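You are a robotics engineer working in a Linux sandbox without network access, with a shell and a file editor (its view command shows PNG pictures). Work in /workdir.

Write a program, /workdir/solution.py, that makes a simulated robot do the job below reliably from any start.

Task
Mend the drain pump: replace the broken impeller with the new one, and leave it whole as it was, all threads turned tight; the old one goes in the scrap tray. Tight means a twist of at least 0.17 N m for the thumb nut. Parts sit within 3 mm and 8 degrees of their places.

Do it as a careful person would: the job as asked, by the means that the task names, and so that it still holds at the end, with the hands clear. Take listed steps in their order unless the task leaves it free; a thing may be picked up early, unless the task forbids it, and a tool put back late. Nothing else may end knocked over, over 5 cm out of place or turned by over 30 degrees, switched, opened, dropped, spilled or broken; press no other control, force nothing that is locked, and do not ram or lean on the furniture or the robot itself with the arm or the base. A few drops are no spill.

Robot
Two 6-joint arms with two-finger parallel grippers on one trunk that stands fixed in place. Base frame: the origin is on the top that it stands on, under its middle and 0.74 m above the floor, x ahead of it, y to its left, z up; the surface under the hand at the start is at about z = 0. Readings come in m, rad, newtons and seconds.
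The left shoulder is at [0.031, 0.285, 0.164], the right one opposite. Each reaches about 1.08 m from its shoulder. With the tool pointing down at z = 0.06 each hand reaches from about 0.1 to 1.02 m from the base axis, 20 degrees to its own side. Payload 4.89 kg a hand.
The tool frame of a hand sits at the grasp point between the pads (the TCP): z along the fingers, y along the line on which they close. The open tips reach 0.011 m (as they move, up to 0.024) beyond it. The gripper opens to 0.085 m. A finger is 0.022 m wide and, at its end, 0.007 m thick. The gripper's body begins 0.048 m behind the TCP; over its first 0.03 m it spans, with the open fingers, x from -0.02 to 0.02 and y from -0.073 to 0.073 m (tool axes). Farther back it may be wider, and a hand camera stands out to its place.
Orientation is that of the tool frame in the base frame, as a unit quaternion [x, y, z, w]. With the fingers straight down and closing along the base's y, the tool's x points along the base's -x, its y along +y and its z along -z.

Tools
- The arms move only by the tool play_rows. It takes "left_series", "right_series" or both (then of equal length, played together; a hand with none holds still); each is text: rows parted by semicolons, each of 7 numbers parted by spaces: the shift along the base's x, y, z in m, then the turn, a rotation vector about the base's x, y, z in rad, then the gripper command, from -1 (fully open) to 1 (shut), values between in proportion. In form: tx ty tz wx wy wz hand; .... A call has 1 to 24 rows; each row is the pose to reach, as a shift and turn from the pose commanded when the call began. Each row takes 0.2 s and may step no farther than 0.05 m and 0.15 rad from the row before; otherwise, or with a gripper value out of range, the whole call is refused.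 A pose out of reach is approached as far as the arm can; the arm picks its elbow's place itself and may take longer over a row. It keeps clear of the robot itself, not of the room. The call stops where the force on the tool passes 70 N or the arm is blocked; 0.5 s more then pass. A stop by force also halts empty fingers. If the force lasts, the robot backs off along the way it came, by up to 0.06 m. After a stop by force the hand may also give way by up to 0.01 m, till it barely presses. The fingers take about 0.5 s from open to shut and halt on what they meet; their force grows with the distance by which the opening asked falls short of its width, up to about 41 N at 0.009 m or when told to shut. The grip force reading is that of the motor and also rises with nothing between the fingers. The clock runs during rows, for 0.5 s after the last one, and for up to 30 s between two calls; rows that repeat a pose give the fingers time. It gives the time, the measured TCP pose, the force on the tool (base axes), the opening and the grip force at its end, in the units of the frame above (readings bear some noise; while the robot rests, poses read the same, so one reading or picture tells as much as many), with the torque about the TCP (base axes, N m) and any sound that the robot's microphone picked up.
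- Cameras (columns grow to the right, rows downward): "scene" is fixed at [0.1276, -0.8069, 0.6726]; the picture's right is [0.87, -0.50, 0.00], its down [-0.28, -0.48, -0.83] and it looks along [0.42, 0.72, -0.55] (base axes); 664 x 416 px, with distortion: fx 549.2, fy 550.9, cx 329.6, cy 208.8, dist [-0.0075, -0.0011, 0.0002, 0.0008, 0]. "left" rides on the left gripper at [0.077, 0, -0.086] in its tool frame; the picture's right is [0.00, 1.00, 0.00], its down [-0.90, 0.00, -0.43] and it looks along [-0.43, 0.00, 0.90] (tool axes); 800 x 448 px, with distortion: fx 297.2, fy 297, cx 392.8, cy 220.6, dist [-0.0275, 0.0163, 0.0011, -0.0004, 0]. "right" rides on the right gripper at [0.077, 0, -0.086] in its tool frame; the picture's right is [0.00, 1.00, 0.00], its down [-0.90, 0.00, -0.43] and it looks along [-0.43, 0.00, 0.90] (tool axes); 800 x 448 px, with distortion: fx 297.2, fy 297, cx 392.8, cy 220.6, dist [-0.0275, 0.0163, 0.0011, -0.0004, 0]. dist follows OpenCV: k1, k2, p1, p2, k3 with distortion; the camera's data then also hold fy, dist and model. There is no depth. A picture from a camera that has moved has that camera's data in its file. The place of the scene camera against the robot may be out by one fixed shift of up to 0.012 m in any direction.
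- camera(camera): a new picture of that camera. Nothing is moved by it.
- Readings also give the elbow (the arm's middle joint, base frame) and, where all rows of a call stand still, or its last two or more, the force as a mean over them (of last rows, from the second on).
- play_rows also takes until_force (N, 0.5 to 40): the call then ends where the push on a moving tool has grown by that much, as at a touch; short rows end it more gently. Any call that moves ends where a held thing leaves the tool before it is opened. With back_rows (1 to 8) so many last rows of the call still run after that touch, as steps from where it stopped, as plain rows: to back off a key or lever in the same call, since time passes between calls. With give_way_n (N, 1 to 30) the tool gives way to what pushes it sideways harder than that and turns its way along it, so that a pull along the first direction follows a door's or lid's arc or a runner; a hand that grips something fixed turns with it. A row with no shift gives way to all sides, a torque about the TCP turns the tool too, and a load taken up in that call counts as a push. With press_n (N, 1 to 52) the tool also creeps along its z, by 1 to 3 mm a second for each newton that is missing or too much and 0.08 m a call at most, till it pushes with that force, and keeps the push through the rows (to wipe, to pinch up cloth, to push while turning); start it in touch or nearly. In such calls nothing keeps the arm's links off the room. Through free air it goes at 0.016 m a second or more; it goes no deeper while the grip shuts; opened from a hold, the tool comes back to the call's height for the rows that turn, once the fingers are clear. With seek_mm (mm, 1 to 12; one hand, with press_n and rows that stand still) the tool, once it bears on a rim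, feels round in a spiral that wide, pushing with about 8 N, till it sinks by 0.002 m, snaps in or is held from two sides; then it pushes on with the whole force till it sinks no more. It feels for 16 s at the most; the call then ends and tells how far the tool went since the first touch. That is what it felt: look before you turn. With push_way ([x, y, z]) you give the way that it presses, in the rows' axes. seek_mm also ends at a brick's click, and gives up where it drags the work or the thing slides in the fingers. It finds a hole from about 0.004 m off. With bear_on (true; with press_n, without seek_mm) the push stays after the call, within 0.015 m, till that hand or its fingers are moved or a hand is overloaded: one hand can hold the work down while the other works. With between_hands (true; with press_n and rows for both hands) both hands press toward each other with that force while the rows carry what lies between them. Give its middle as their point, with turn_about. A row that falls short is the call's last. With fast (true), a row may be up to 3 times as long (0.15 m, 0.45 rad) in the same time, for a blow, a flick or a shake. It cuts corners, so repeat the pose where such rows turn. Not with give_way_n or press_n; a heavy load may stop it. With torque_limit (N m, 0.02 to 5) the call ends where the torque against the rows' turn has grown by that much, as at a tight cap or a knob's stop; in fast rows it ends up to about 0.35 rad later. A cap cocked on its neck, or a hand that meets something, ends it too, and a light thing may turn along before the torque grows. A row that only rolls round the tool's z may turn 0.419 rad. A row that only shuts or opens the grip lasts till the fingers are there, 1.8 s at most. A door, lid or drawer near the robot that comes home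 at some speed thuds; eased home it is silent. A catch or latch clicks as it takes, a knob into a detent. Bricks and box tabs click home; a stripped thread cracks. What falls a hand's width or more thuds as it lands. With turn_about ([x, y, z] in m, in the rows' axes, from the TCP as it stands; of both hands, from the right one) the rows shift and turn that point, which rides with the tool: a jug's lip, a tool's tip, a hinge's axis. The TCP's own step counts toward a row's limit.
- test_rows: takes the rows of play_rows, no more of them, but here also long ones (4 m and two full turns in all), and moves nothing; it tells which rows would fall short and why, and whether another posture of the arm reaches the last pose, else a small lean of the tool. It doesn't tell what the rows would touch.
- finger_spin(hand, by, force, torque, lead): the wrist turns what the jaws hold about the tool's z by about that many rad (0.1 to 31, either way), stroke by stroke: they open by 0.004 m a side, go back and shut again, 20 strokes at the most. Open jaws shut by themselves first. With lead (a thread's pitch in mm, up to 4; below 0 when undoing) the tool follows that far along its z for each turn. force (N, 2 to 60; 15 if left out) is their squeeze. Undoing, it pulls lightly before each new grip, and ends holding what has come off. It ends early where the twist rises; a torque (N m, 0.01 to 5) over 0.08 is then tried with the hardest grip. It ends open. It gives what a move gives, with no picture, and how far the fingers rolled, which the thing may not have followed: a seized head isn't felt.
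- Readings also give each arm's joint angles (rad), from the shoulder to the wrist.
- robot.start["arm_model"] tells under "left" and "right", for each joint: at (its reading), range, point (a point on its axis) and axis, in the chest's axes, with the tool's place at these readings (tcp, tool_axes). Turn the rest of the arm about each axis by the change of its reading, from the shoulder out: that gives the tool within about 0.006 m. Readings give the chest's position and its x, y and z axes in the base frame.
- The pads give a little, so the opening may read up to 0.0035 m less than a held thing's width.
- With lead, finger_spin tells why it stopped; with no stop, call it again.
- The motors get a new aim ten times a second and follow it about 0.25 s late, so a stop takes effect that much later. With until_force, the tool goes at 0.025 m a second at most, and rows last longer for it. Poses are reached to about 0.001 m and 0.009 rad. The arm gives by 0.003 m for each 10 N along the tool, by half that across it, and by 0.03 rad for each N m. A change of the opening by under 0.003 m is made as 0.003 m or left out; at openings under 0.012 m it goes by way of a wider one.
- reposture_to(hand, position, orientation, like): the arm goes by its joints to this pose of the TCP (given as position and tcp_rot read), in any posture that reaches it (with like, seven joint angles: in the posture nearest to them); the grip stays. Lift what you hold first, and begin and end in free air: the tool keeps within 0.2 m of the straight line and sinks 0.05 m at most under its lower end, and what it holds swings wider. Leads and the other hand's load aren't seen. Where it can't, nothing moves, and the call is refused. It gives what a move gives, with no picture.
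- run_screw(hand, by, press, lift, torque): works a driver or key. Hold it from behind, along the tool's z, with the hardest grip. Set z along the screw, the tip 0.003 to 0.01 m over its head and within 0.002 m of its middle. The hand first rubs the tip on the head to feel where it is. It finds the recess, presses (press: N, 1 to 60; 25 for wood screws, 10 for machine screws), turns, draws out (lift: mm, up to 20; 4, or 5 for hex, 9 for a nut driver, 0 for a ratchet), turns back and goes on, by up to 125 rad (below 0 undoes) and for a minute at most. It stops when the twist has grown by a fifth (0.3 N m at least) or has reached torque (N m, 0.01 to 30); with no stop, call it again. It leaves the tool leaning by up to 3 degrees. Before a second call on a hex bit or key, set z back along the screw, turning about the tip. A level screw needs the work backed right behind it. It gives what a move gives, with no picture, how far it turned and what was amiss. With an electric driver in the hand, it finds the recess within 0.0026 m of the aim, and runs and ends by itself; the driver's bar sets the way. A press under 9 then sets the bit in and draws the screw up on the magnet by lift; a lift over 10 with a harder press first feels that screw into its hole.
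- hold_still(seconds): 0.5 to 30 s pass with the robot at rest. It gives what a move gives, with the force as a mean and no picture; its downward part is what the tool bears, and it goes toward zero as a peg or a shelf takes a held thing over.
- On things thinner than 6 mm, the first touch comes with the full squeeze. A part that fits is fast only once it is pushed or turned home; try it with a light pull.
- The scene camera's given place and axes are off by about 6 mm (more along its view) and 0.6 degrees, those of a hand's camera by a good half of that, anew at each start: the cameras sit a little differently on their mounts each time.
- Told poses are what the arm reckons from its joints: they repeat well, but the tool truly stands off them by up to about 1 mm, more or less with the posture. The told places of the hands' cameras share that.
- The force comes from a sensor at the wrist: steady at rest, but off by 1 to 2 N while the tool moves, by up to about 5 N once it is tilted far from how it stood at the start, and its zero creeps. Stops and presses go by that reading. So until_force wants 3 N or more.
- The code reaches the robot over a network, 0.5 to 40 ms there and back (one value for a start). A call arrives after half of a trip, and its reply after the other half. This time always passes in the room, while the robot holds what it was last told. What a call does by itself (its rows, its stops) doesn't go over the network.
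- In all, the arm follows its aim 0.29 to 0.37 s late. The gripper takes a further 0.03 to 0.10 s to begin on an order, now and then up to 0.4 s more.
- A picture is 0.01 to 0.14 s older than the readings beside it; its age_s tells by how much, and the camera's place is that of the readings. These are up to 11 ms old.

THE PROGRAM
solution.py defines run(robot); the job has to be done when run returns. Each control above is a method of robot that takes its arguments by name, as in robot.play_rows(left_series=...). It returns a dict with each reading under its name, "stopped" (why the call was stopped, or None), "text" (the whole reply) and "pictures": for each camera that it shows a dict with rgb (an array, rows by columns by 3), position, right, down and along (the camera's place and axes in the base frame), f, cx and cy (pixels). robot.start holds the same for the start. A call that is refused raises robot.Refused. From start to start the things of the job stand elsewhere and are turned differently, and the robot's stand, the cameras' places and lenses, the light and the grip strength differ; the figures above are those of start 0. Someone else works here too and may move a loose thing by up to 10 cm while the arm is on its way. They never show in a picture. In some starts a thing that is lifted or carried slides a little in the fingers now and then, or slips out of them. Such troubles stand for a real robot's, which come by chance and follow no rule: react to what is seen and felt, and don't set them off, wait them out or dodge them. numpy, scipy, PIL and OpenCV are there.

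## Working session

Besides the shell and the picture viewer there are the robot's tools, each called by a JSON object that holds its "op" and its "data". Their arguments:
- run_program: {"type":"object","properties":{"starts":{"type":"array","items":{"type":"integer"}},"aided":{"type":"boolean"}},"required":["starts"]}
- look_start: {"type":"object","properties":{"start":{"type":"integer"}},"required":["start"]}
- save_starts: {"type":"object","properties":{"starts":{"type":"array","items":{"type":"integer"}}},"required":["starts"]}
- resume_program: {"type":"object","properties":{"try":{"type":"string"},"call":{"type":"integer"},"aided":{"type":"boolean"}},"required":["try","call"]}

Start 0 reads:
time_s: 0.0
left_position: [0.5802, 0.17, 0.2824]
left_tcp_rot: [-0.001, 1.0, -0.001, 0.001]
left_ft_force: [-0.3, 0.3, 0.3]
left_moment: [-0.05, -0.04, 0.0]
left_finger_gap: 0.0853
left_finger_force: 0.1
left_joint angles: [0.213, 0.173, 0.0, 1.546, 1.723, 1.569, 0.215]
left_elbow: [0.13, 0.398, 0.5829]
right_position: [0.5749, -0.4429, 0.3875]
right_tcp_rot: [0.0, 1.0, 0.0, 0.0]
right_ft_force: [0.1, 0.1, 0.0]
right_moment: [-0.02, 0.02, 0.0]
right_finger_gap: 0.0853
right_finger_force: 0.0
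right_joint angles: [-0.307, 0.017, 0.0, 1.45, 1.468, 1.571, -0.307]
right_elbow: [0.0689, -0.4159, 0.589]
chest position: [0.0001, 0.0001, 0.1641]
chest axes: [[1.0, 0.0, 0.0], [0.0, 1.0, 0.0], [0.0, 0.0, 1.0]]
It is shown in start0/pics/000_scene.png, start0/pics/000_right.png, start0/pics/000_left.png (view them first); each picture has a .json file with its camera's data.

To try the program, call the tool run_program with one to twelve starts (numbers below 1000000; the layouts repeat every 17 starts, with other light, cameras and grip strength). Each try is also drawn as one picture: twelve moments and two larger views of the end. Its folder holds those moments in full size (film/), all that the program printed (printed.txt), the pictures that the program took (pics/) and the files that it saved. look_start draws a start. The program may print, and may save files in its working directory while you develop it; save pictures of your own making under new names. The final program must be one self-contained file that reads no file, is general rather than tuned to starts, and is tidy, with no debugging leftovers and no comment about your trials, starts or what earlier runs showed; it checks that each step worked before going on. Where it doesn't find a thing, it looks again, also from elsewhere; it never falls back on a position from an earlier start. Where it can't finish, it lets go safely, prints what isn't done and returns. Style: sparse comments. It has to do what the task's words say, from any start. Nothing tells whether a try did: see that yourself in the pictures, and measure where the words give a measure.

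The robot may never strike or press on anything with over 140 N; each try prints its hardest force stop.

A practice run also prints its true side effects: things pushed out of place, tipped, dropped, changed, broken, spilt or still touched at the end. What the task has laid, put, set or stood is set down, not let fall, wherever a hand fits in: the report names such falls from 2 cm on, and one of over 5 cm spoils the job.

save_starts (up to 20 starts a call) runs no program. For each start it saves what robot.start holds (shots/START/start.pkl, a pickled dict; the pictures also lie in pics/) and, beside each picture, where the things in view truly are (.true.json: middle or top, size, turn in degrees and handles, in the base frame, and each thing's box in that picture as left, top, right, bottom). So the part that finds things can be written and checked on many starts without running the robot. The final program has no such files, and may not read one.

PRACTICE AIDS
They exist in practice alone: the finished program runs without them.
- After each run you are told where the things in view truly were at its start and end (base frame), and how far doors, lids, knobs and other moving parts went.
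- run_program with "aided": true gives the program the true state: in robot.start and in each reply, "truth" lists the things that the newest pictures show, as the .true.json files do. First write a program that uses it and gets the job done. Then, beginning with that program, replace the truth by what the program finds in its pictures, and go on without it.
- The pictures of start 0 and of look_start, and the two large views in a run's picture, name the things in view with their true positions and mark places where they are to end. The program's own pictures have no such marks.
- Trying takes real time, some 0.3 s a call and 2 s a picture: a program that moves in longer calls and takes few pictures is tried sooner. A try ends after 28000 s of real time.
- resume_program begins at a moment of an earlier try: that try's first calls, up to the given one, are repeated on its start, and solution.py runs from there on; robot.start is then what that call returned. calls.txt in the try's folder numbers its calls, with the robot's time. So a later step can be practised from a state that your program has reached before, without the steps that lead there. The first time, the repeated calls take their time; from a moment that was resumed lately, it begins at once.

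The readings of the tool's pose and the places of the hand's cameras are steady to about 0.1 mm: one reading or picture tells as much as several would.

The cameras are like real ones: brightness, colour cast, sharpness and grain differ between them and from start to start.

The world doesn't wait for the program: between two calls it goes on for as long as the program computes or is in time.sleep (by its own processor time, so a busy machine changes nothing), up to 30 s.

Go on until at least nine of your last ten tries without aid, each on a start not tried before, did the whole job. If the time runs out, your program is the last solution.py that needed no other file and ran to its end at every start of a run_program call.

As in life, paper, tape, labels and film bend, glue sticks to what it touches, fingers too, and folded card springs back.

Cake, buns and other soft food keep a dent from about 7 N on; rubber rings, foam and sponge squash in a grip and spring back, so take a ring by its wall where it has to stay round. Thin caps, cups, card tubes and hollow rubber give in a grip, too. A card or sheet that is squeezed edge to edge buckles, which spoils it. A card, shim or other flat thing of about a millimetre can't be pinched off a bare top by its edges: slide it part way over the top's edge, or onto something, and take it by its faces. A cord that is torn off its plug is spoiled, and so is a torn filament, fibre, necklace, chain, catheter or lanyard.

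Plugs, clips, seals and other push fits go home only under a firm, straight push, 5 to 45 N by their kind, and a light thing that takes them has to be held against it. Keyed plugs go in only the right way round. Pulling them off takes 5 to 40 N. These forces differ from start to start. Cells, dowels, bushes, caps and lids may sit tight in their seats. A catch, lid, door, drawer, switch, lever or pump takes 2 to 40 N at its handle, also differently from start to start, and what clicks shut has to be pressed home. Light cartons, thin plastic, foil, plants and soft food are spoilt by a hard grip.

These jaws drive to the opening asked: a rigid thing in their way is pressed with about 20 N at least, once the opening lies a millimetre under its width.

```bash
cd /workdir; ls -laR . | head -50; cat start0/pics/*.json; nproc; free -g; python3 -c "import cv2, scipy, numpy; print(cv2.__version__, scipy.__version__, numpy.__version__)"
```

```text
.:
total 16
drwxr-xr-x  4 agent agent 4096 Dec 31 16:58 .
drwxr-xr-x 22 root  root  4096 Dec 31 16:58 ..
drwxr-xr-x  2 agent agent 4096 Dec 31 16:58 pics
drwxr-xr-x  3 agent agent 4096 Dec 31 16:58 start0

./pics:
total 8
drwxr-xr-x 2 agent agent 4096 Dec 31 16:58 .
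drwxr-xr-x 4 agent agent 4096 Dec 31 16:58 ..

./start0:
total 12
drwxr-xr-x 3 agent agent 4096 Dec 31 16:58 .
drwxr-xr-x 4 agent agent 4096 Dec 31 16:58 ..
drwxr-xr-x 2 agent agent 4096 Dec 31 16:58 pics

./start0/pics:
total 1252
drwxr-xr-x 2 agent agent   4096 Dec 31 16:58 .
drwxr-xr-x 3 agent agent   4096 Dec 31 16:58 ..
-rw-r--r-- 1 agent agent    276 Jan  1  1970 000_left.json
-rw-r--r-- 1 agent agent 392606 Jan  1  1970 000_left.png
-rw-r--r-- 1 agent agent    276 Jan  1  1970 000_right.json
-rw-r--r-- 1 agent agent 446557 Jan  1  1970 000_right.png
-rw-r--r-- 1 agent agent    278 Jan  1  1970 000_scene.json
-rw-r--r-- 1 agent agent 414359 Jan  1  1970 000_scene.png
{"position": [0.5033, 0.1703, 0.3694], "right": [-0.0018, 1.0, -0.0023], "down": [0.9023, 0.0026, 0.4309], "along": [0.4309, -0.0013, -0.9023], "f": 297.2, "cx": 392.8, "cy": 220.6, "fy": 297.0, "dist": [-0.0275, 0.0163, 0.0011, -0.0004, 0], "model": "radial", "age_s": 0.056}{"position": [0.4979, -0.4423, 0.4731], "right": [0.0006, 1.0, -0.0008], "down": [0.9029, -0.0003, 0.4299], "along": [0.4299, -0.001, -0.9029], "f": 297.2, "cx": 392.8, "cy": 220.6, "fy": 297.0, "dist": [-0.0275, 0.0163, 0.0011, -0.0004, 0], "model": "radial", "age_s": 0.025}{"position": [0.1276, -0.8069, 0.6726], "right": [0.8664, -0.4994, 0.0], "down": [-0.2764, -0.4795, -0.8329], "along": [0.4159, 0.7216, -0.5535], "f": 549.2, "cx": 329.6, "cy": 208.8, "fy": 550.9, "dist": [-0.0075, -0.0011, 0.0002, 0.0008, 0], "model": "radial", "age_s": 0.049}2
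               total        used        free      shared  buff/cache   available
Mem:               3           0           3           0           0           3
Swap:              0           0           0
4.12.0 1.16.1 2.3.5
```

View /workdir/start0/pics/000_scene.png

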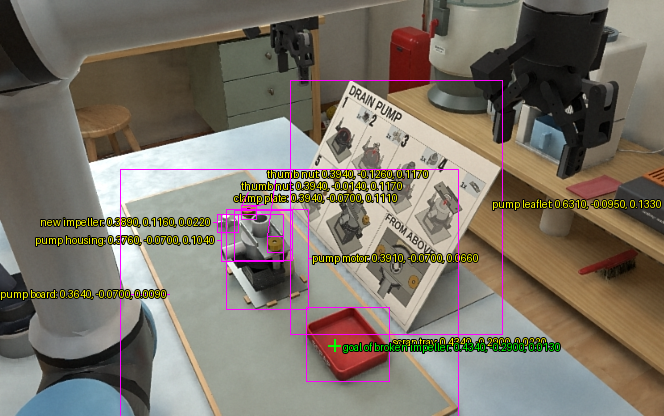

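View /workdir/start0/pics/000_right.png

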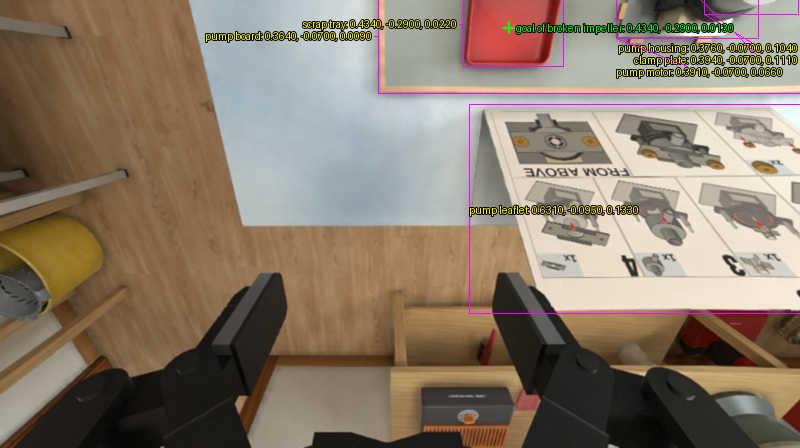

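View /workdir/start0/pics/000_left.png

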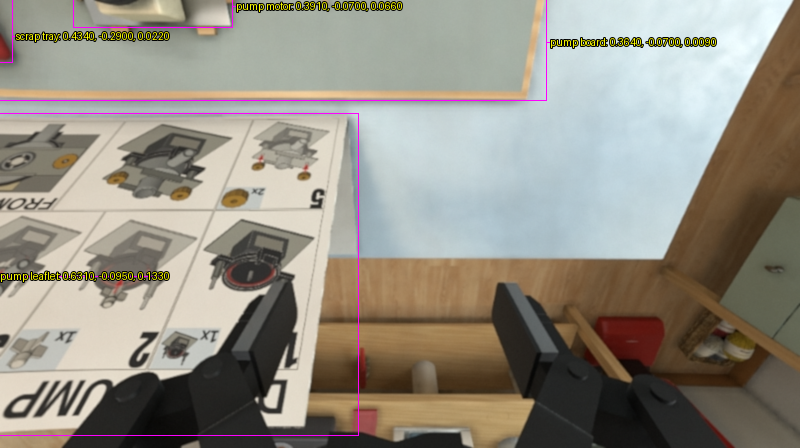

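{"op": "save_starts", "data": {"starts": [0,1,2,3,4,5,6,7,8,9,10,11,12,13,14,15,16]}}

```text
shots/0: start.pkl, pics/000_scene.true.json, pics/000_right.true.json, pics/000_left.true.json
shots/1: start.pkl, pics/000_scene.true.json, pics/000_right.true.json, pics/000_left.true.json
shots/2: start.pkl, pics/000_scene.true.json, pics/000_right.true.json, pics/000_left.true.json
shots/3: start.pkl, pics/000_scene.true.json, pics/000_right.true.json, pics/000_left.true.json
shots/4: start.pkl, pics/000_scene.true.json, pics/000_right.true.json, pics/000_left.true.json
shots/5: start.pkl, pics/000_scene.true.json, pics/000_right.true.json, pics/000_left.true.json
shots/6: start.pkl, pics/000_scene.true.json, pics/000_right.true.json, pics/000_left.true.json
shots/7: start.pkl, pics/000_scene.true.json, pics/000_right.true.json, pics/000_left.true.json
shots/8: start.pkl, pics/000_scene.true.json, pics/000_right.true.json, pics/000_left.true.json
shots/9: start.pkl, pics/000_scene.true.json, pics/000_right.true.json, pics/000_left.true.json
shots/10: start.pkl, pics/000_scene.true.json, pics/000_right.true.json, pics/000_left.true.json
shots/11: start.pkl, pics/000_scene.true.json, pics/000_right.true.json, pics/000_left.true.json
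shots/12: start.pkl, pics/000_scene.true.json, pics/000_right.true.json, pics/000_left.true.json
shots/13: start.pkl, pics/000_scene.true.json, pics/000_right.true.json, pics/000_left.true.json
shots/14: start.pkl, pics/000_scene.true.json, pics/000_right.true.json, pics/000_left.true.json
shots/15: start.pkl, pics/000_scene.true.json, pics/000_right.true.json, pics/000_left.true.json
shots/16: start.pkl, pics/000_scene.true.json, pics/000_right.true.json, pics/000_left.true.json
```

```bash
cd /workdir; ls shots/0 shots/0/pics; cat shots/0/pics/000_scene.true.json; echo; python3 -c "
import pickle
s=pickle.load(open('shots/0/start.pkl','rb'))
for k,v in s.items():
    if k=='pictures':
        for c,p in v.items(): print(c,{a:(b.shape if hasattr(b,'shape') and b.ndim>1 else b) for a,b in p.items()})
    else: print(k,v)
"
```

```text
shots/0:
pics
start.pkl

shots/0/pics:
000_left.json
000_left.png
000_left.true.json
000_right.json
000_right.png
000_right.true.json
000_scene.json
000_scene.png
000_scene.true.json
{"time_s": 0.0, "things": [{"name": "pump housing", "centre": [0.376, -0.07, 0.104], "size": [0.072, 0.108, 0.066], "yaw": -90.0, "tilt": 0, "foot_top_z": [0.071, 0.137], "box": [221, 214, 283, 261]}, {"name": "clamp plate", "centre": [0.394, -0.07, 0.111], "size": [0.136, 0.048, 0.013], "yaw": -90.0, "tilt": 0, "foot_top_z": [0.105, 0.118], "box": [234, 210, 292, 260]}, {"name": "new impeller", "centre": [0.389, 0.116, 0.022], "size": [0.042, 0.042, 0.026], "yaw": -21.0, "tilt": 0, "foot_top_z": [0.009, 0.035], "box": [217, 214, 238, 232]}, {"name": "thumb nut", "centre": [0.394, -0.014, 0.117], "size": [0.025, 0.025, 0.016], "yaw": -90.0, "tilt": 0, "foot_top_z": [0.109, 0.125], "box": [241, 205, 256, 219]}, {"name": "thumb nut", "centre": [0.394, -0.126, 0.117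], "size": [0.025, 0.025, 0.016], "yaw": -90.0, "tilt": 0, "foot_top_z": [0.109, 0.125], "box": [267, 236, 283, 252]}, {"name": "scrap tray", "top": [0.434, -0.29, 0.013], "size": [0.104, 0.084], "yaw": -90.0}, {"name": "pump leaflet", "centre": [0.631, -0.095, 0.133], "size": [0.42, 0.193, 0.265], "yaw": -89.0, "tilt": 0, "foot_top_z": [0.0, 0.265], "box": [290, 80, 502, 334]}, {"name": "pump motor", "centre": [0.391, -0.07, 0.066], "size": [0.14, 0.106, 0.114], "yaw": -90.0, "tilt": 0, "foot_top_z": [0.009, 0.123], "box": [226, 209, 308, 309]}, {"name": "pump board", "centre": [0.364, -0.07, 0.009], "size": [0.78, 0.3, 0.017], "yaw": -90.0, "tilt": 0, "foot_top_z": [0.0, 0.017], "box": [120, 169, 458, 419]}, {"name": "scrap tray", "centre": [0.434, -0.29, 0.022], "size": [0.11, 0.09, 0.025], "yaw": -90.0, "tilt": 0, "foot_top_z": [0.009, 0.034], "box": [306, 307, 389, 381]}]}
stopped None
text time_s: 0.0
left_position: [0.5802, 0.17, 0.2824]
left_tcp_rot: [-0.001, 1.0, -0.001, 0.001]
left_ft_force: [-0.3, 0.3, 0.3]
left_moment: [-0.05, -0.04, 0.0]
left_finger_gap: 0.0853
left_finger_force: 0.1
left_joint angles: [0.213, 0.173, 0.0, 1.546, 1.723, 1.569, 0.215]
left_elbow: [0.13, 0.398, 0.5829]
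right_position: [0.5749, -0.4429, 0.3875]
right_tcp_rot: [0.0, 1.0, 0.0, 0.0]
right_ft_force: [0.1, 0.1, 0.0]
right_moment: [-0.02, 0.02, 0.0]
right_finger_gap: 0.0853
right_finger_force: 0.0
right_joint angles: [-0.307, 0.017, 0.0, 1.45, 1.468, 1.571, -0.307]
right_elbow: [0.0689, -0.4159, 0.589]
chest position: [0.0001, 0.0001, 0.1641]
chest axes: [[1.0, 0.0, 0.0], [0.0, 1.0, 0.0], [0.0, 0.0, 1.0]]
time_s 0.0
left_position [0.5802, 0.17, 0.2824]
left_tcp_rot [-0.001, 1.0, -0.001, 0.001]
left_ft_force [-0.3, 0.3, 0.3]
left_moment [-0.05, -0.04, 0.0]
left_finger_gap 0.0853
left_finger_force 0.1
left_joint angles [0.213, 0.173, 0.0, 1.546, 1.723, 1.569, 0.215]
left_elbow [0.13, 0.398, 0.5829]
right_position [0.5749, -0.4429, 0.3875]
right_tcp_rot [0.0, 1.0, 0.0, 0.0]
right_ft_force [0.1, 0.1, 0.0]
right_moment [-0.02, 0.02, 0.0]
right_finger_gap 0.0853
right_finger_force 0.0
right_joint angles [-0.307, 0.017, 0.0, 1.45, 1.468, 1.571, -0.307]
right_elbow [0.0689, -0.4159, 0.589]
chest position [0.0001, 0.0001, 0.1641]
chest axes [[1.0, 0.0, 0.0], [0.0, 1.0, 0.0], [0.0, 0.0, 1.0]]
scene {'position': array([ 0.1276, -0.8069,  0.6726]), 'right': array([ 0.8664, -0.4994,  0.    ]), 'down': array([-0.2764, -0.4795, -0.8329]), 'along': array([ 0.4159,  0.7216, -0.5535]), 'f': 549.2, 'cx': 329.6, 'cy': 208.8, 'fy': 550.9, 'dist': array([-0.0075, -0.0011,  0.0002,  0.0008,  0.    ]), 'model': 'radial', 'age_s': 0.049, 'rgb': (416, 664, 3)}
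right {'position': array([ 0.4979, -0.4423,  0.4731]), 'right': array([ 6.e-04,  1.e+00, -8.e-04]), 'down': array([ 9.029e-01, -3.000e-04,  4.299e-01]), 'along': array([ 0.4299, -0.001 , -0.9029]), 'f': 297.2, 'cx': 392.8, 'cy': 220.6, 'fy': 297.0, 'dist': array([-0.0275,  0.0163,  0.0011, -0.0004,  0.    ]), 'model': 'radial', 'age_s': 0.025, 'rgb': (448, 800, 3)}
left {'position': array([0.5033, 0.1703, 0.3694]), 'right': array([-0.0018,  1.    , -0.0023]), 'down': array([0.9023, 0.0026, 0.4309]), 'along': array([ 0.4309, -0.0013, -0.9023]), 'f': 297.2, 'cx': 392.8, 'cy': 220.6, 'fy': 297.0, 'dist': array([-0.0275,  0.0163,  0.0011, -0.0004,  0.    ]), 'model': 'radial', 'age_s': 0.056, 'rgb': (448, 800, 3)}
arm_model {'left': {'at': [0.21345, 0.17279, 0.00017, 1.54723, 1.72177, 1.56975, 0.21555], 'range': [[-2.96706, 2.96706], [-1.65806, 1.95477], [0.0, 0.0], [0.03491, 2.86234], [-1.15192, 4.76475], [-2.96706, 2.96706], [-3.05433, 3.05433]], 'point': [[0.06, 0.42, 0.0], [0.0308, 0.2851, 0.0], [0.0308, 0.2851, 0.0], [0.13, 0.3977, 0.4187], [0.5088, 0.3156, 0.3604], [0.4819, 0.1915, 0.3604], [0.5798, 0.1702, 0.2606]], 'axis': [[0.0, 0.0, -1.0], [0.2118, 0.9773, 0.0], [0.0, 0.0, 0.0], [0.2118, 0.9773, 0.0], [-0.2118, -0.9773, 0.0], [0.9773, -0.2118, 0.0018], [-0.0015, 0.0014, 1.0]], 'slides': [False, False, False, False, False, False, False], 'tcp': [0.58, 0.17, 0.1185], 'tool_axes': [[-1.0, -0.0022, -0.0015], [-0.0022, 1.0, -0.0014], [0.0015, -0.0014, -1.0]]}, 'right': {'at': [-0.30788, 0.01798, 0.0, 1.44985, 1.46782, 1.57062, -0.30805], 'range': [[-2.96706, 2.96706], [-1.65806, 1.95477], [0.0, 0.0], [0.03491, 2.86234], [-1.15192, 4.76475], [-2.96706, 2.96706], [-3.05433, 3.05433]], 'point': [[0.06, -0.42, 0.0], [0.1018, -0.2885, 0.0], [0.1018, -0.2885, 0.0], [0.0694, -0.4156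, 0.425], [0.441, -0.5338, 0.4653], [0.4794, -0.4128, 0.4653], [0.5748, -0.443, 0.3653]], 'axis': [[0.0, 0.0, 1.0], [0.303, 0.953, 0.0], [0.0, 0.0, 0.0], [0.303, 0.953, 0.0], [-0.303, -0.953, 0.0], [-0.953, 0.303, -0.0001], [0.0001, 0.0001, -1.0]], 'slides': [False, False, False, False, False, False, False], 'tcp': [0.5748, -0.443, 0.2232], 'tool_axes': [[-1.0, -0.0002, -0.0001], [-0.0002, 1.0, 0.0001], [0.0001, 0.0001, -1.0]]}}
```

```bash
cd /workdir; python3 -c "
import json,pickle
for i in range(17):
    s=pickle.load(open(f'shots/{i}/start.pkl','rb'))
    print('--',i,s['left_position'],s['right_position'],s['pictures']['scene']['position'],s['pictures']['scene']['along'], s['chest position'])
    seen={}
    for c in ['scene','left','right']:
        for t in json.load(open(f'shots/{i}/pics/000_{c}.true.json'))['things']:
            k=(t['name'],str(t.get('centre',t.get('top'))))
            if k not in seen: seen[k]=t; print('   ',c[0],t['name'],t.get('centre',t.get('top')),t['size'],t['yaw'])
"
python3 -c "
from PIL import Image
W=Image.new('RGB',(664*3,416*3))
for k in range(2):
  for i in range(9):
    if k*9+i<17: W.paste(Image.open(f'/workdir/shots/{k*9+i}/pics/000_scene.png'),(664*(i%3),416*(i//3)))
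  W.save(f'/tmp/m{k}.png')
"
```

```text
-- 0 [0.5802, 0.17, 0.2824] [0.5749, -0.4429, 0.3875] [ 0.1276 -0.8069  0.6726] [ 0.4159  0.7216 -0.5535] [0.0001, 0.0001, 0.1641]
    s pump housing [0.376, -0.07, 0.104] [0.072, 0.108, 0.066] -90.0
    s clamp plate [0.394, -0.07, 0.111] [0.136, 0.048, 0.013] -90.0
    s new impeller [0.389, 0.116, 0.022] [0.042, 0.042, 0.026] -21.0
    s thumb nut [0.394, -0.014, 0.117] [0.025, 0.025, 0.016] -90.0
    s thumb nut [0.394, -0.126, 0.117] [0.025, 0.025, 0.016] -90.0
    s scrap tray [0.434, -0.29, 0.013] [0.104, 0.084] -90.0
    s pump leaflet [0.631, -0.095, 0.133] [0.42, 0.193, 0.265] -89.0
    s pump motor [0.391, -0.07, 0.066] [0.14, 0.106, 0.114] -90.0
    s pump board [0.364, -0.07, 0.009] [0.78, 0.3, 0.017] -90.0
    s scrap tray [0.434, -0.29, 0.022] [0.11, 0.09, 0.025] -90.0
-- 1 [0.5364, 0.1642, 0.3552] [0.5423, -0.3466, 0.3429] [0.0315 0.2672 0.8352] [ 0.482  -0.4454 -0.7545] [-0.0001, 0.0001, 0.164]
    s pump housing [0.376, -0.07, 0.104] [0.072, 0.108, 0.066] -90.0
    s clamp plate [0.394, -0.07, 0.111] [0.136, 0.048, 0.013] -90.0
    s new impeller [0.329, 0.071, 0.022] [0.042, 0.042, 0.026] 134.0
    s thumb nut [0.394, -0.014, 0.117] [0.025, 0.025, 0.016] -90.0
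    s thumb nut [0.394, -0.126, 0.117] [0.025, 0.025, 0.016] -90.0
    s scrap tray [0.434, -0.29, 0.013] [0.104, 0.084] -90.0
    s scrap tray [0.434, -0.29, 0.022] [0.11, 0.09, 0.025] -90.0
    s pump leaflet [0.633, -0.083, 0.133] [0.42, 0.193, 0.265] -91.0
    s pump motor [0.391, -0.07, 0.066] [0.14, 0.106, 0.114] -90.0
-- 2 [0.5462, 0.1273, 0.3143] [0.6018, -0.3798, 0.3738] [ 0.1672 -0.7097  0.7344] [ 0.3224  0.6243 -0.7116] [0.0001, 0.0, 0.1639]
    s pump housing [0.376, -0.07, 0.104] [0.072, 0.108, 0.066] -90.0
    s clamp plate [0.394, -0.07, 0.111] [0.136, 0.048, 0.013] -90.0
    s new impeller [0.407, 0.197, 0.022] [0.042, 0.042, 0.026] 55.0
    s thumb nut [0.394, -0.014, 0.117] [0.025, 0.025, 0.016] -90.0
    s thumb nut [0.394, -0.126, 0.117] [0.025, 0.025, 0.016] -90.0
    s scrap tray [0.396, -0.216, 0.013] [0.104, 0.084] 173.0
    s pump leaflet [0.632, -0.101, 0.133] [0.42, 0.193, 0.265] -89.0
    s pump motor [0.391, -0.07, 0.066] [0.14, 0.106, 0.114] -90.0
    s pump board [0.364, -0.07, 0.009] [0.78, 0.3, 0.017] -90.0
    s scrap tray [0.396, -0.216, 0.022] [0.11, 0.09, 0.025] 173.0
-- 3 [0.5552, 0.0811, 0.319] [0.6647, -0.4426, 0.2859] [-0.0101  0.8118  0.8339] [ 0.4081 -0.7221 -0.5586] [-0.0, 0.0001, 0.1639]
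    s pump housing [0.376, -0.07, 0.104] [0.072, 0.108, 0.066] -90.0
    s clamp plate [0.394, -0.07, 0.111] [0.136, 0.048, 0.013] -90.0
    s new impeller [0.429, 0.169, 0.022] [0.042, 0.042, 0.026] -90.0
    s thumb nut [0.394, -0.014, 0.117] [0.025, 0.025, 0.016] -90.0
    s thumb nut [0.394, -0.126, 0.117] [0.025, 0.025, 0.016] -90.0
    s scrap tray [0.434, -0.29, 0.013] [0.104, 0.084] -90.0
    s pump leaflet [0.632, -0.07, 0.133] [0.42, 0.193, 0.265] -90.0
    s pump motor [0.391, -0.07, 0.066] [0.14, 0.106, 0.114] -90.0
    s scrap tray [0.434, -0.29, 0.022] [0.11, 0.09, 0.025] -90.0
    s pump board [0.364, -0.07, 0.009] [0.78, 0.3, 0.017] -90.0
-- 4 [0.55, 0.1074, 0.3411] [0.5188, -0.3157, 0.3513] [-0.0594 -0.9782  0.764 ] [ 0.3888  0.7693 -0.507 ] [0.0002, -0.0001, 0.1641]
    s pump housing [0.376, -0.07, 0.104] [0.072, 0.108, 0.066] -90.0
    s clamp plate [0.394, -0.07, 0.111] [0.136, 0.048, 0.013] -90.0
    s new impeller [0.409, 0.082, 0.022] [0.042, 0.042, 0.026] 43.0
    s thumb nut [0.394, -0.014, 0.117] [0.025, 0.025, 0.016] -90.0
    s thumb nut [0.394, -0.126, 0.117] [0.025, 0.025, 0.016] -90.0
    s scrap tray [0.402, -0.206, 0.013] [0.104, 0.084] -173.0
    s pump leaflet [0.636, -0.033, 0.133] [0.42, 0.193, 0.265] -90.0
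    s scrap tray [0.402, -0.206, 0.022] [0.11, 0.09, 0.025] -173.0
    s pump motor [0.391, -0.07, 0.066] [0.14, 0.106, 0.114] -90.0
    s pump board [0.364, -0.07, 0.009] [0.78, 0.3, 0.017] -90.0
-- 5 [0.5459, 0.129, 0.3491] [0.6302, -0.476, 0.35] [-0.0958 -1.0171  0.9087] [ 0.4302  0.6623 -0.6135] [-0.0, 0.0, 0.164]
    s pump housing [0.376, -0.07, 0.104] [0.072, 0.108, 0.066] -90.0
    s clamp plate [0.394, -0.07, 0.111] [0.136, 0.048, 0.013] -90.0
    s new impeller [0.346, 0.043, 0.022] [0.042, 0.042, 0.026] -144.0
    s thumb nut [0.394, -0.014, 0.117] [0.025, 0.025, 0.016] -90.0
    s thumb nut [0.394, -0.126, 0.117] [0.025, 0.025, 0.016] -90.0
    s scrap tray [0.434, -0.29, 0.013] [0.104, 0.084] -90.0
    s pump leaflet [0.634, -0.084, 0.133] [0.42, 0.193, 0.265] -90.0
    s pump motor [0.391, -0.07, 0.066] [0.14, 0.106, 0.114] -90.0
    s scrap tray [0.434, -0.29, 0.022] [0.11, 0.09, 0.025] -90.0
    s pump board [0.364, -0.07, 0.009] [0.78, 0.3, 0.017] -90.0
-- 6 [0.5525, 0.0955, 0.3131] [0.4905, -0.3686, 0.3136] [0.0529 0.2421 0.8077] [ 0.4506 -0.4685 -0.7599] [-0.0001, -0.0001, 0.1642]
    s pump housing [0.376, -0.07, 0.104] [0.072, 0.108, 0.066] -90.0
    s clamp plate [0.394, -0.07, 0.111] [0.136, 0.048, 0.013] -90.0
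    s new impeller [0.399, 0.085, 0.022] [0.042, 0.042, 0.026] 137.0
    s thumb nut [0.394, -0.014, 0.117] [0.025, 0.025, 0.016] -90.0
    s thumb nut [0.394, -0.126, 0.117] [0.025, 0.025, 0.016] -90.0
    s scrap tray [0.434, -0.29, 0.013] [0.104, 0.084] -90.0
    s pump leaflet [0.627, -0.053, 0.133] [0.42, 0.193, 0.265] -90.0
    s scrap tray [0.434, -0.29, 0.022] [0.11, 0.09, 0.025] -90.0
    s pump motor [0.391, -0.07, 0.066] [0.14, 0.106, 0.114] -90.0
    s pump board [0.364, -0.07, 0.009] [0.78, 0.3, 0.017] -90.0
-- 7 [0.5467, 0.1264, 0.3338] [0.4917, -0.2692, 0.3291] [0.022  0.2836 0.7842] [ 0.5055 -0.5113 -0.695 ] [0.0001, 0.0, 0.1639]
    s pump housing [0.376, -0.07, 0.104] [0.072, 0.108, 0.066] -90.0
    s clamp plate [0.394, -0.07, 0.111] [0.136, 0.048, 0.013] -90.0
    s new impeller [0.375, 0.071, 0.022] [0.042, 0.042, 0.026] -106.0
    s thumb nut [0.394, -0.014, 0.117] [0.025, 0.025, 0.016] -90.0
    s thumb nut [0.394, -0.126, 0.117] [0.025, 0.025, 0.016] -90.0
    s scrap tray [0.434, -0.29, 0.013] [0.104, 0.084] -90.0
    s scrap tray [0.434, -0.29, 0.022] [0.11, 0.09, 0.025] -90.0
    s pump leaflet [0.634, -0.068, 0.133] [0.42, 0.193, 0.265] -90.0
    s pump motor [0.391, -0.07, 0.066] [0.14, 0.106, 0.114] -90.0
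    s pump board [0.364, -0.07, 0.009] [0.78, 0.3, 0.017] -90.0
-- 8 [0.4654, 0.0961, 0.3686] [0.4981, -0.2572, 0.3399] [-0.0367 -0.604   0.6622] [ 0.5341  0.5582 -0.6349] [0.0001, 0.0001, 0.1638]
    s pump housing [0.376, -0.07, 0.104] [0.072, 0.108, 0.066] -90.0
    s clamp plate [0.394, -0.07, 0.111] [0.136, 0.048, 0.013] -90.0
    s new impeller [0.414, 0.165, 0.022] [0.042, 0.042, 0.026] 165.0
    s thumb nut [0.394, -0.014, 0.117] [0.025, 0.025, 0.016] -90.0
    s thumb nut [0.394, -0.126, 0.117] [0.025, 0.025, 0.016] -90.0
    s scrap tray [0.434, -0.29, 0.013] [0.104, 0.084] -90.0
    s scrap tray [0.434, -0.29, 0.022] [0.11, 0.09, 0.025] -90.0
    s pump leaflet [0.632, -0.07, 0.133] [0.42, 0.193, 0.265] -90.0
    s pump motor [0.391, -0.07, 0.066] [0.14, 0.106, 0.114] -90.0
    s pump board [0.364, -0.07, 0.009] [0.78, 0.3, 0.017] -90.0
-- 9 [0.5446, 0.1366, 0.319] [0.5013, -0.3263, 0.3495] [ 0.1629 -0.6624  0.702 ] [ 0.3025  0.6068 -0.7351] [-0.0001, 0.0, 0.164]
    s pump housing [0.376, -0.07, 0.104] [0.072, 0.108, 0.066] -90.0
    s clamp plate [0.394, -0.07, 0.111] [0.136, 0.048, 0.013] -90.0
    s new impeller [0.39, 0.193, 0.022] [0.042, 0.042, 0.026] -53.0
    s thumb nut [0.394, -0.014, 0.117] [0.025, 0.025, 0.016] -90.0
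    s thumb nut [0.394, -0.126, 0.117] [0.025, 0.025, 0.016] -90.0
    s scrap tray [0.434, -0.29, 0.013] [0.104, 0.084] -90.0
    s pump leaflet [0.626, -0.063, 0.133] [0.42, 0.193, 0.265] -90.0
    s scrap tray [0.434, -0.29, 0.022] [0.11, 0.09, 0.025] -90.0
    s pump motor [0.391, -0.07, 0.066] [0.14, 0.106, 0.114] -90.0
    s pump board [0.364, -0.07, 0.009] [0.78, 0.3, 0.017] -90.0
-- 10 [0.5576, 0.0591, 0.3055] [0.6288, -0.3629, 0.3366] [ 0.1057 -0.0799  0.9475] [ 0.3829 -0.0483 -0.9225] [-0.0, -0.0, 0.1641]
    s pump housing [0.376, -0.07, 0.104] [0.072, 0.108, 0.066] -90.0
    s clamp plate [0.394, -0.07, 0.111] [0.136, 0.048, 0.013] -90.0
    s new impeller [0.357, 0.075, 0.022] [0.042, 0.042, 0.026] -81.0
    s thumb nut [0.394, -0.014, 0.117] [0.025, 0.025, 0.016] -90.0
    s thumb nut [0.394, -0.126, 0.117] [0.025, 0.025, 0.016] -90.0
    s broken impeller [0.394, -0.07, 0.086] [0.042, 0.042, 0.026] -90.0
    s scrap tray [0.434, -0.29, 0.013] [0.104, 0.084] -90.0
    s pump leaflet [0.632, -0.07, 0.133] [0.42, 0.193, 0.265] -90.0
    s pump motor [0.391, -0.07, 0.066] [0.14, 0.106, 0.114] -90.0
    s pump board [0.364, -0.07, 0.009] [0.78, 0.3, 0.017] -90.0
    s scrap tray [0.434, -0.29, 0.022] [0.11, 0.09, 0.025] -90.0
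-- 11 [0.4751, -0.0114, 0.3859] [0.5047, -0.5265, 0.3137] [-0.2193 -0.9575  0.8881] [ 0.5803  0.5786 -0.5731] [-0.0, 0.0, 0.1639]
    s pump housing [0.376, -0.17, 0.104] [0.072, 0.108, 0.066] -90.0
    s clamp plate [0.394, -0.17, 0.111] [0.136, 0.048, 0.013] -90.0
    s new impeller [0.373, 0.037, 0.022] [0.042, 0.042, 0.026] 28.0
    s thumb nut [0.394, -0.114, 0.117] [0.025, 0.025, 0.016] -90.0
    s thumb nut [0.394, -0.226, 0.117] [0.025, 0.025, 0.016] -90.0
    s broken impeller [0.394, -0.17, 0.086] [0.042, 0.042, 0.026] -90.0
    s scrap tray [0.434, -0.39, 0.013] [0.104, 0.084] -90.0
    s scrap tray [0.434, -0.39, 0.022] [0.11, 0.09, 0.025] -90.0
    s pump leaflet [0.632, -0.17, 0.133] [0.42, 0.193, 0.265] -90.0
    s pump motor [0.391, -0.17, 0.066] [0.14, 0.106, 0.114] -90.0
    s pump board [0.364, -0.17, 0.009] [0.78, 0.3, 0.017] -90.0Traceback (most recent call last):
  File "<string>", line 10, in <module>
    if k not in seen: seen[k]=t; print('   ',c[0],t['name'],t.get('centre',t.get('top')),t['size'],t['yaw'])
                                                                                         ~^^^^^^^^
KeyError: 'size'
```

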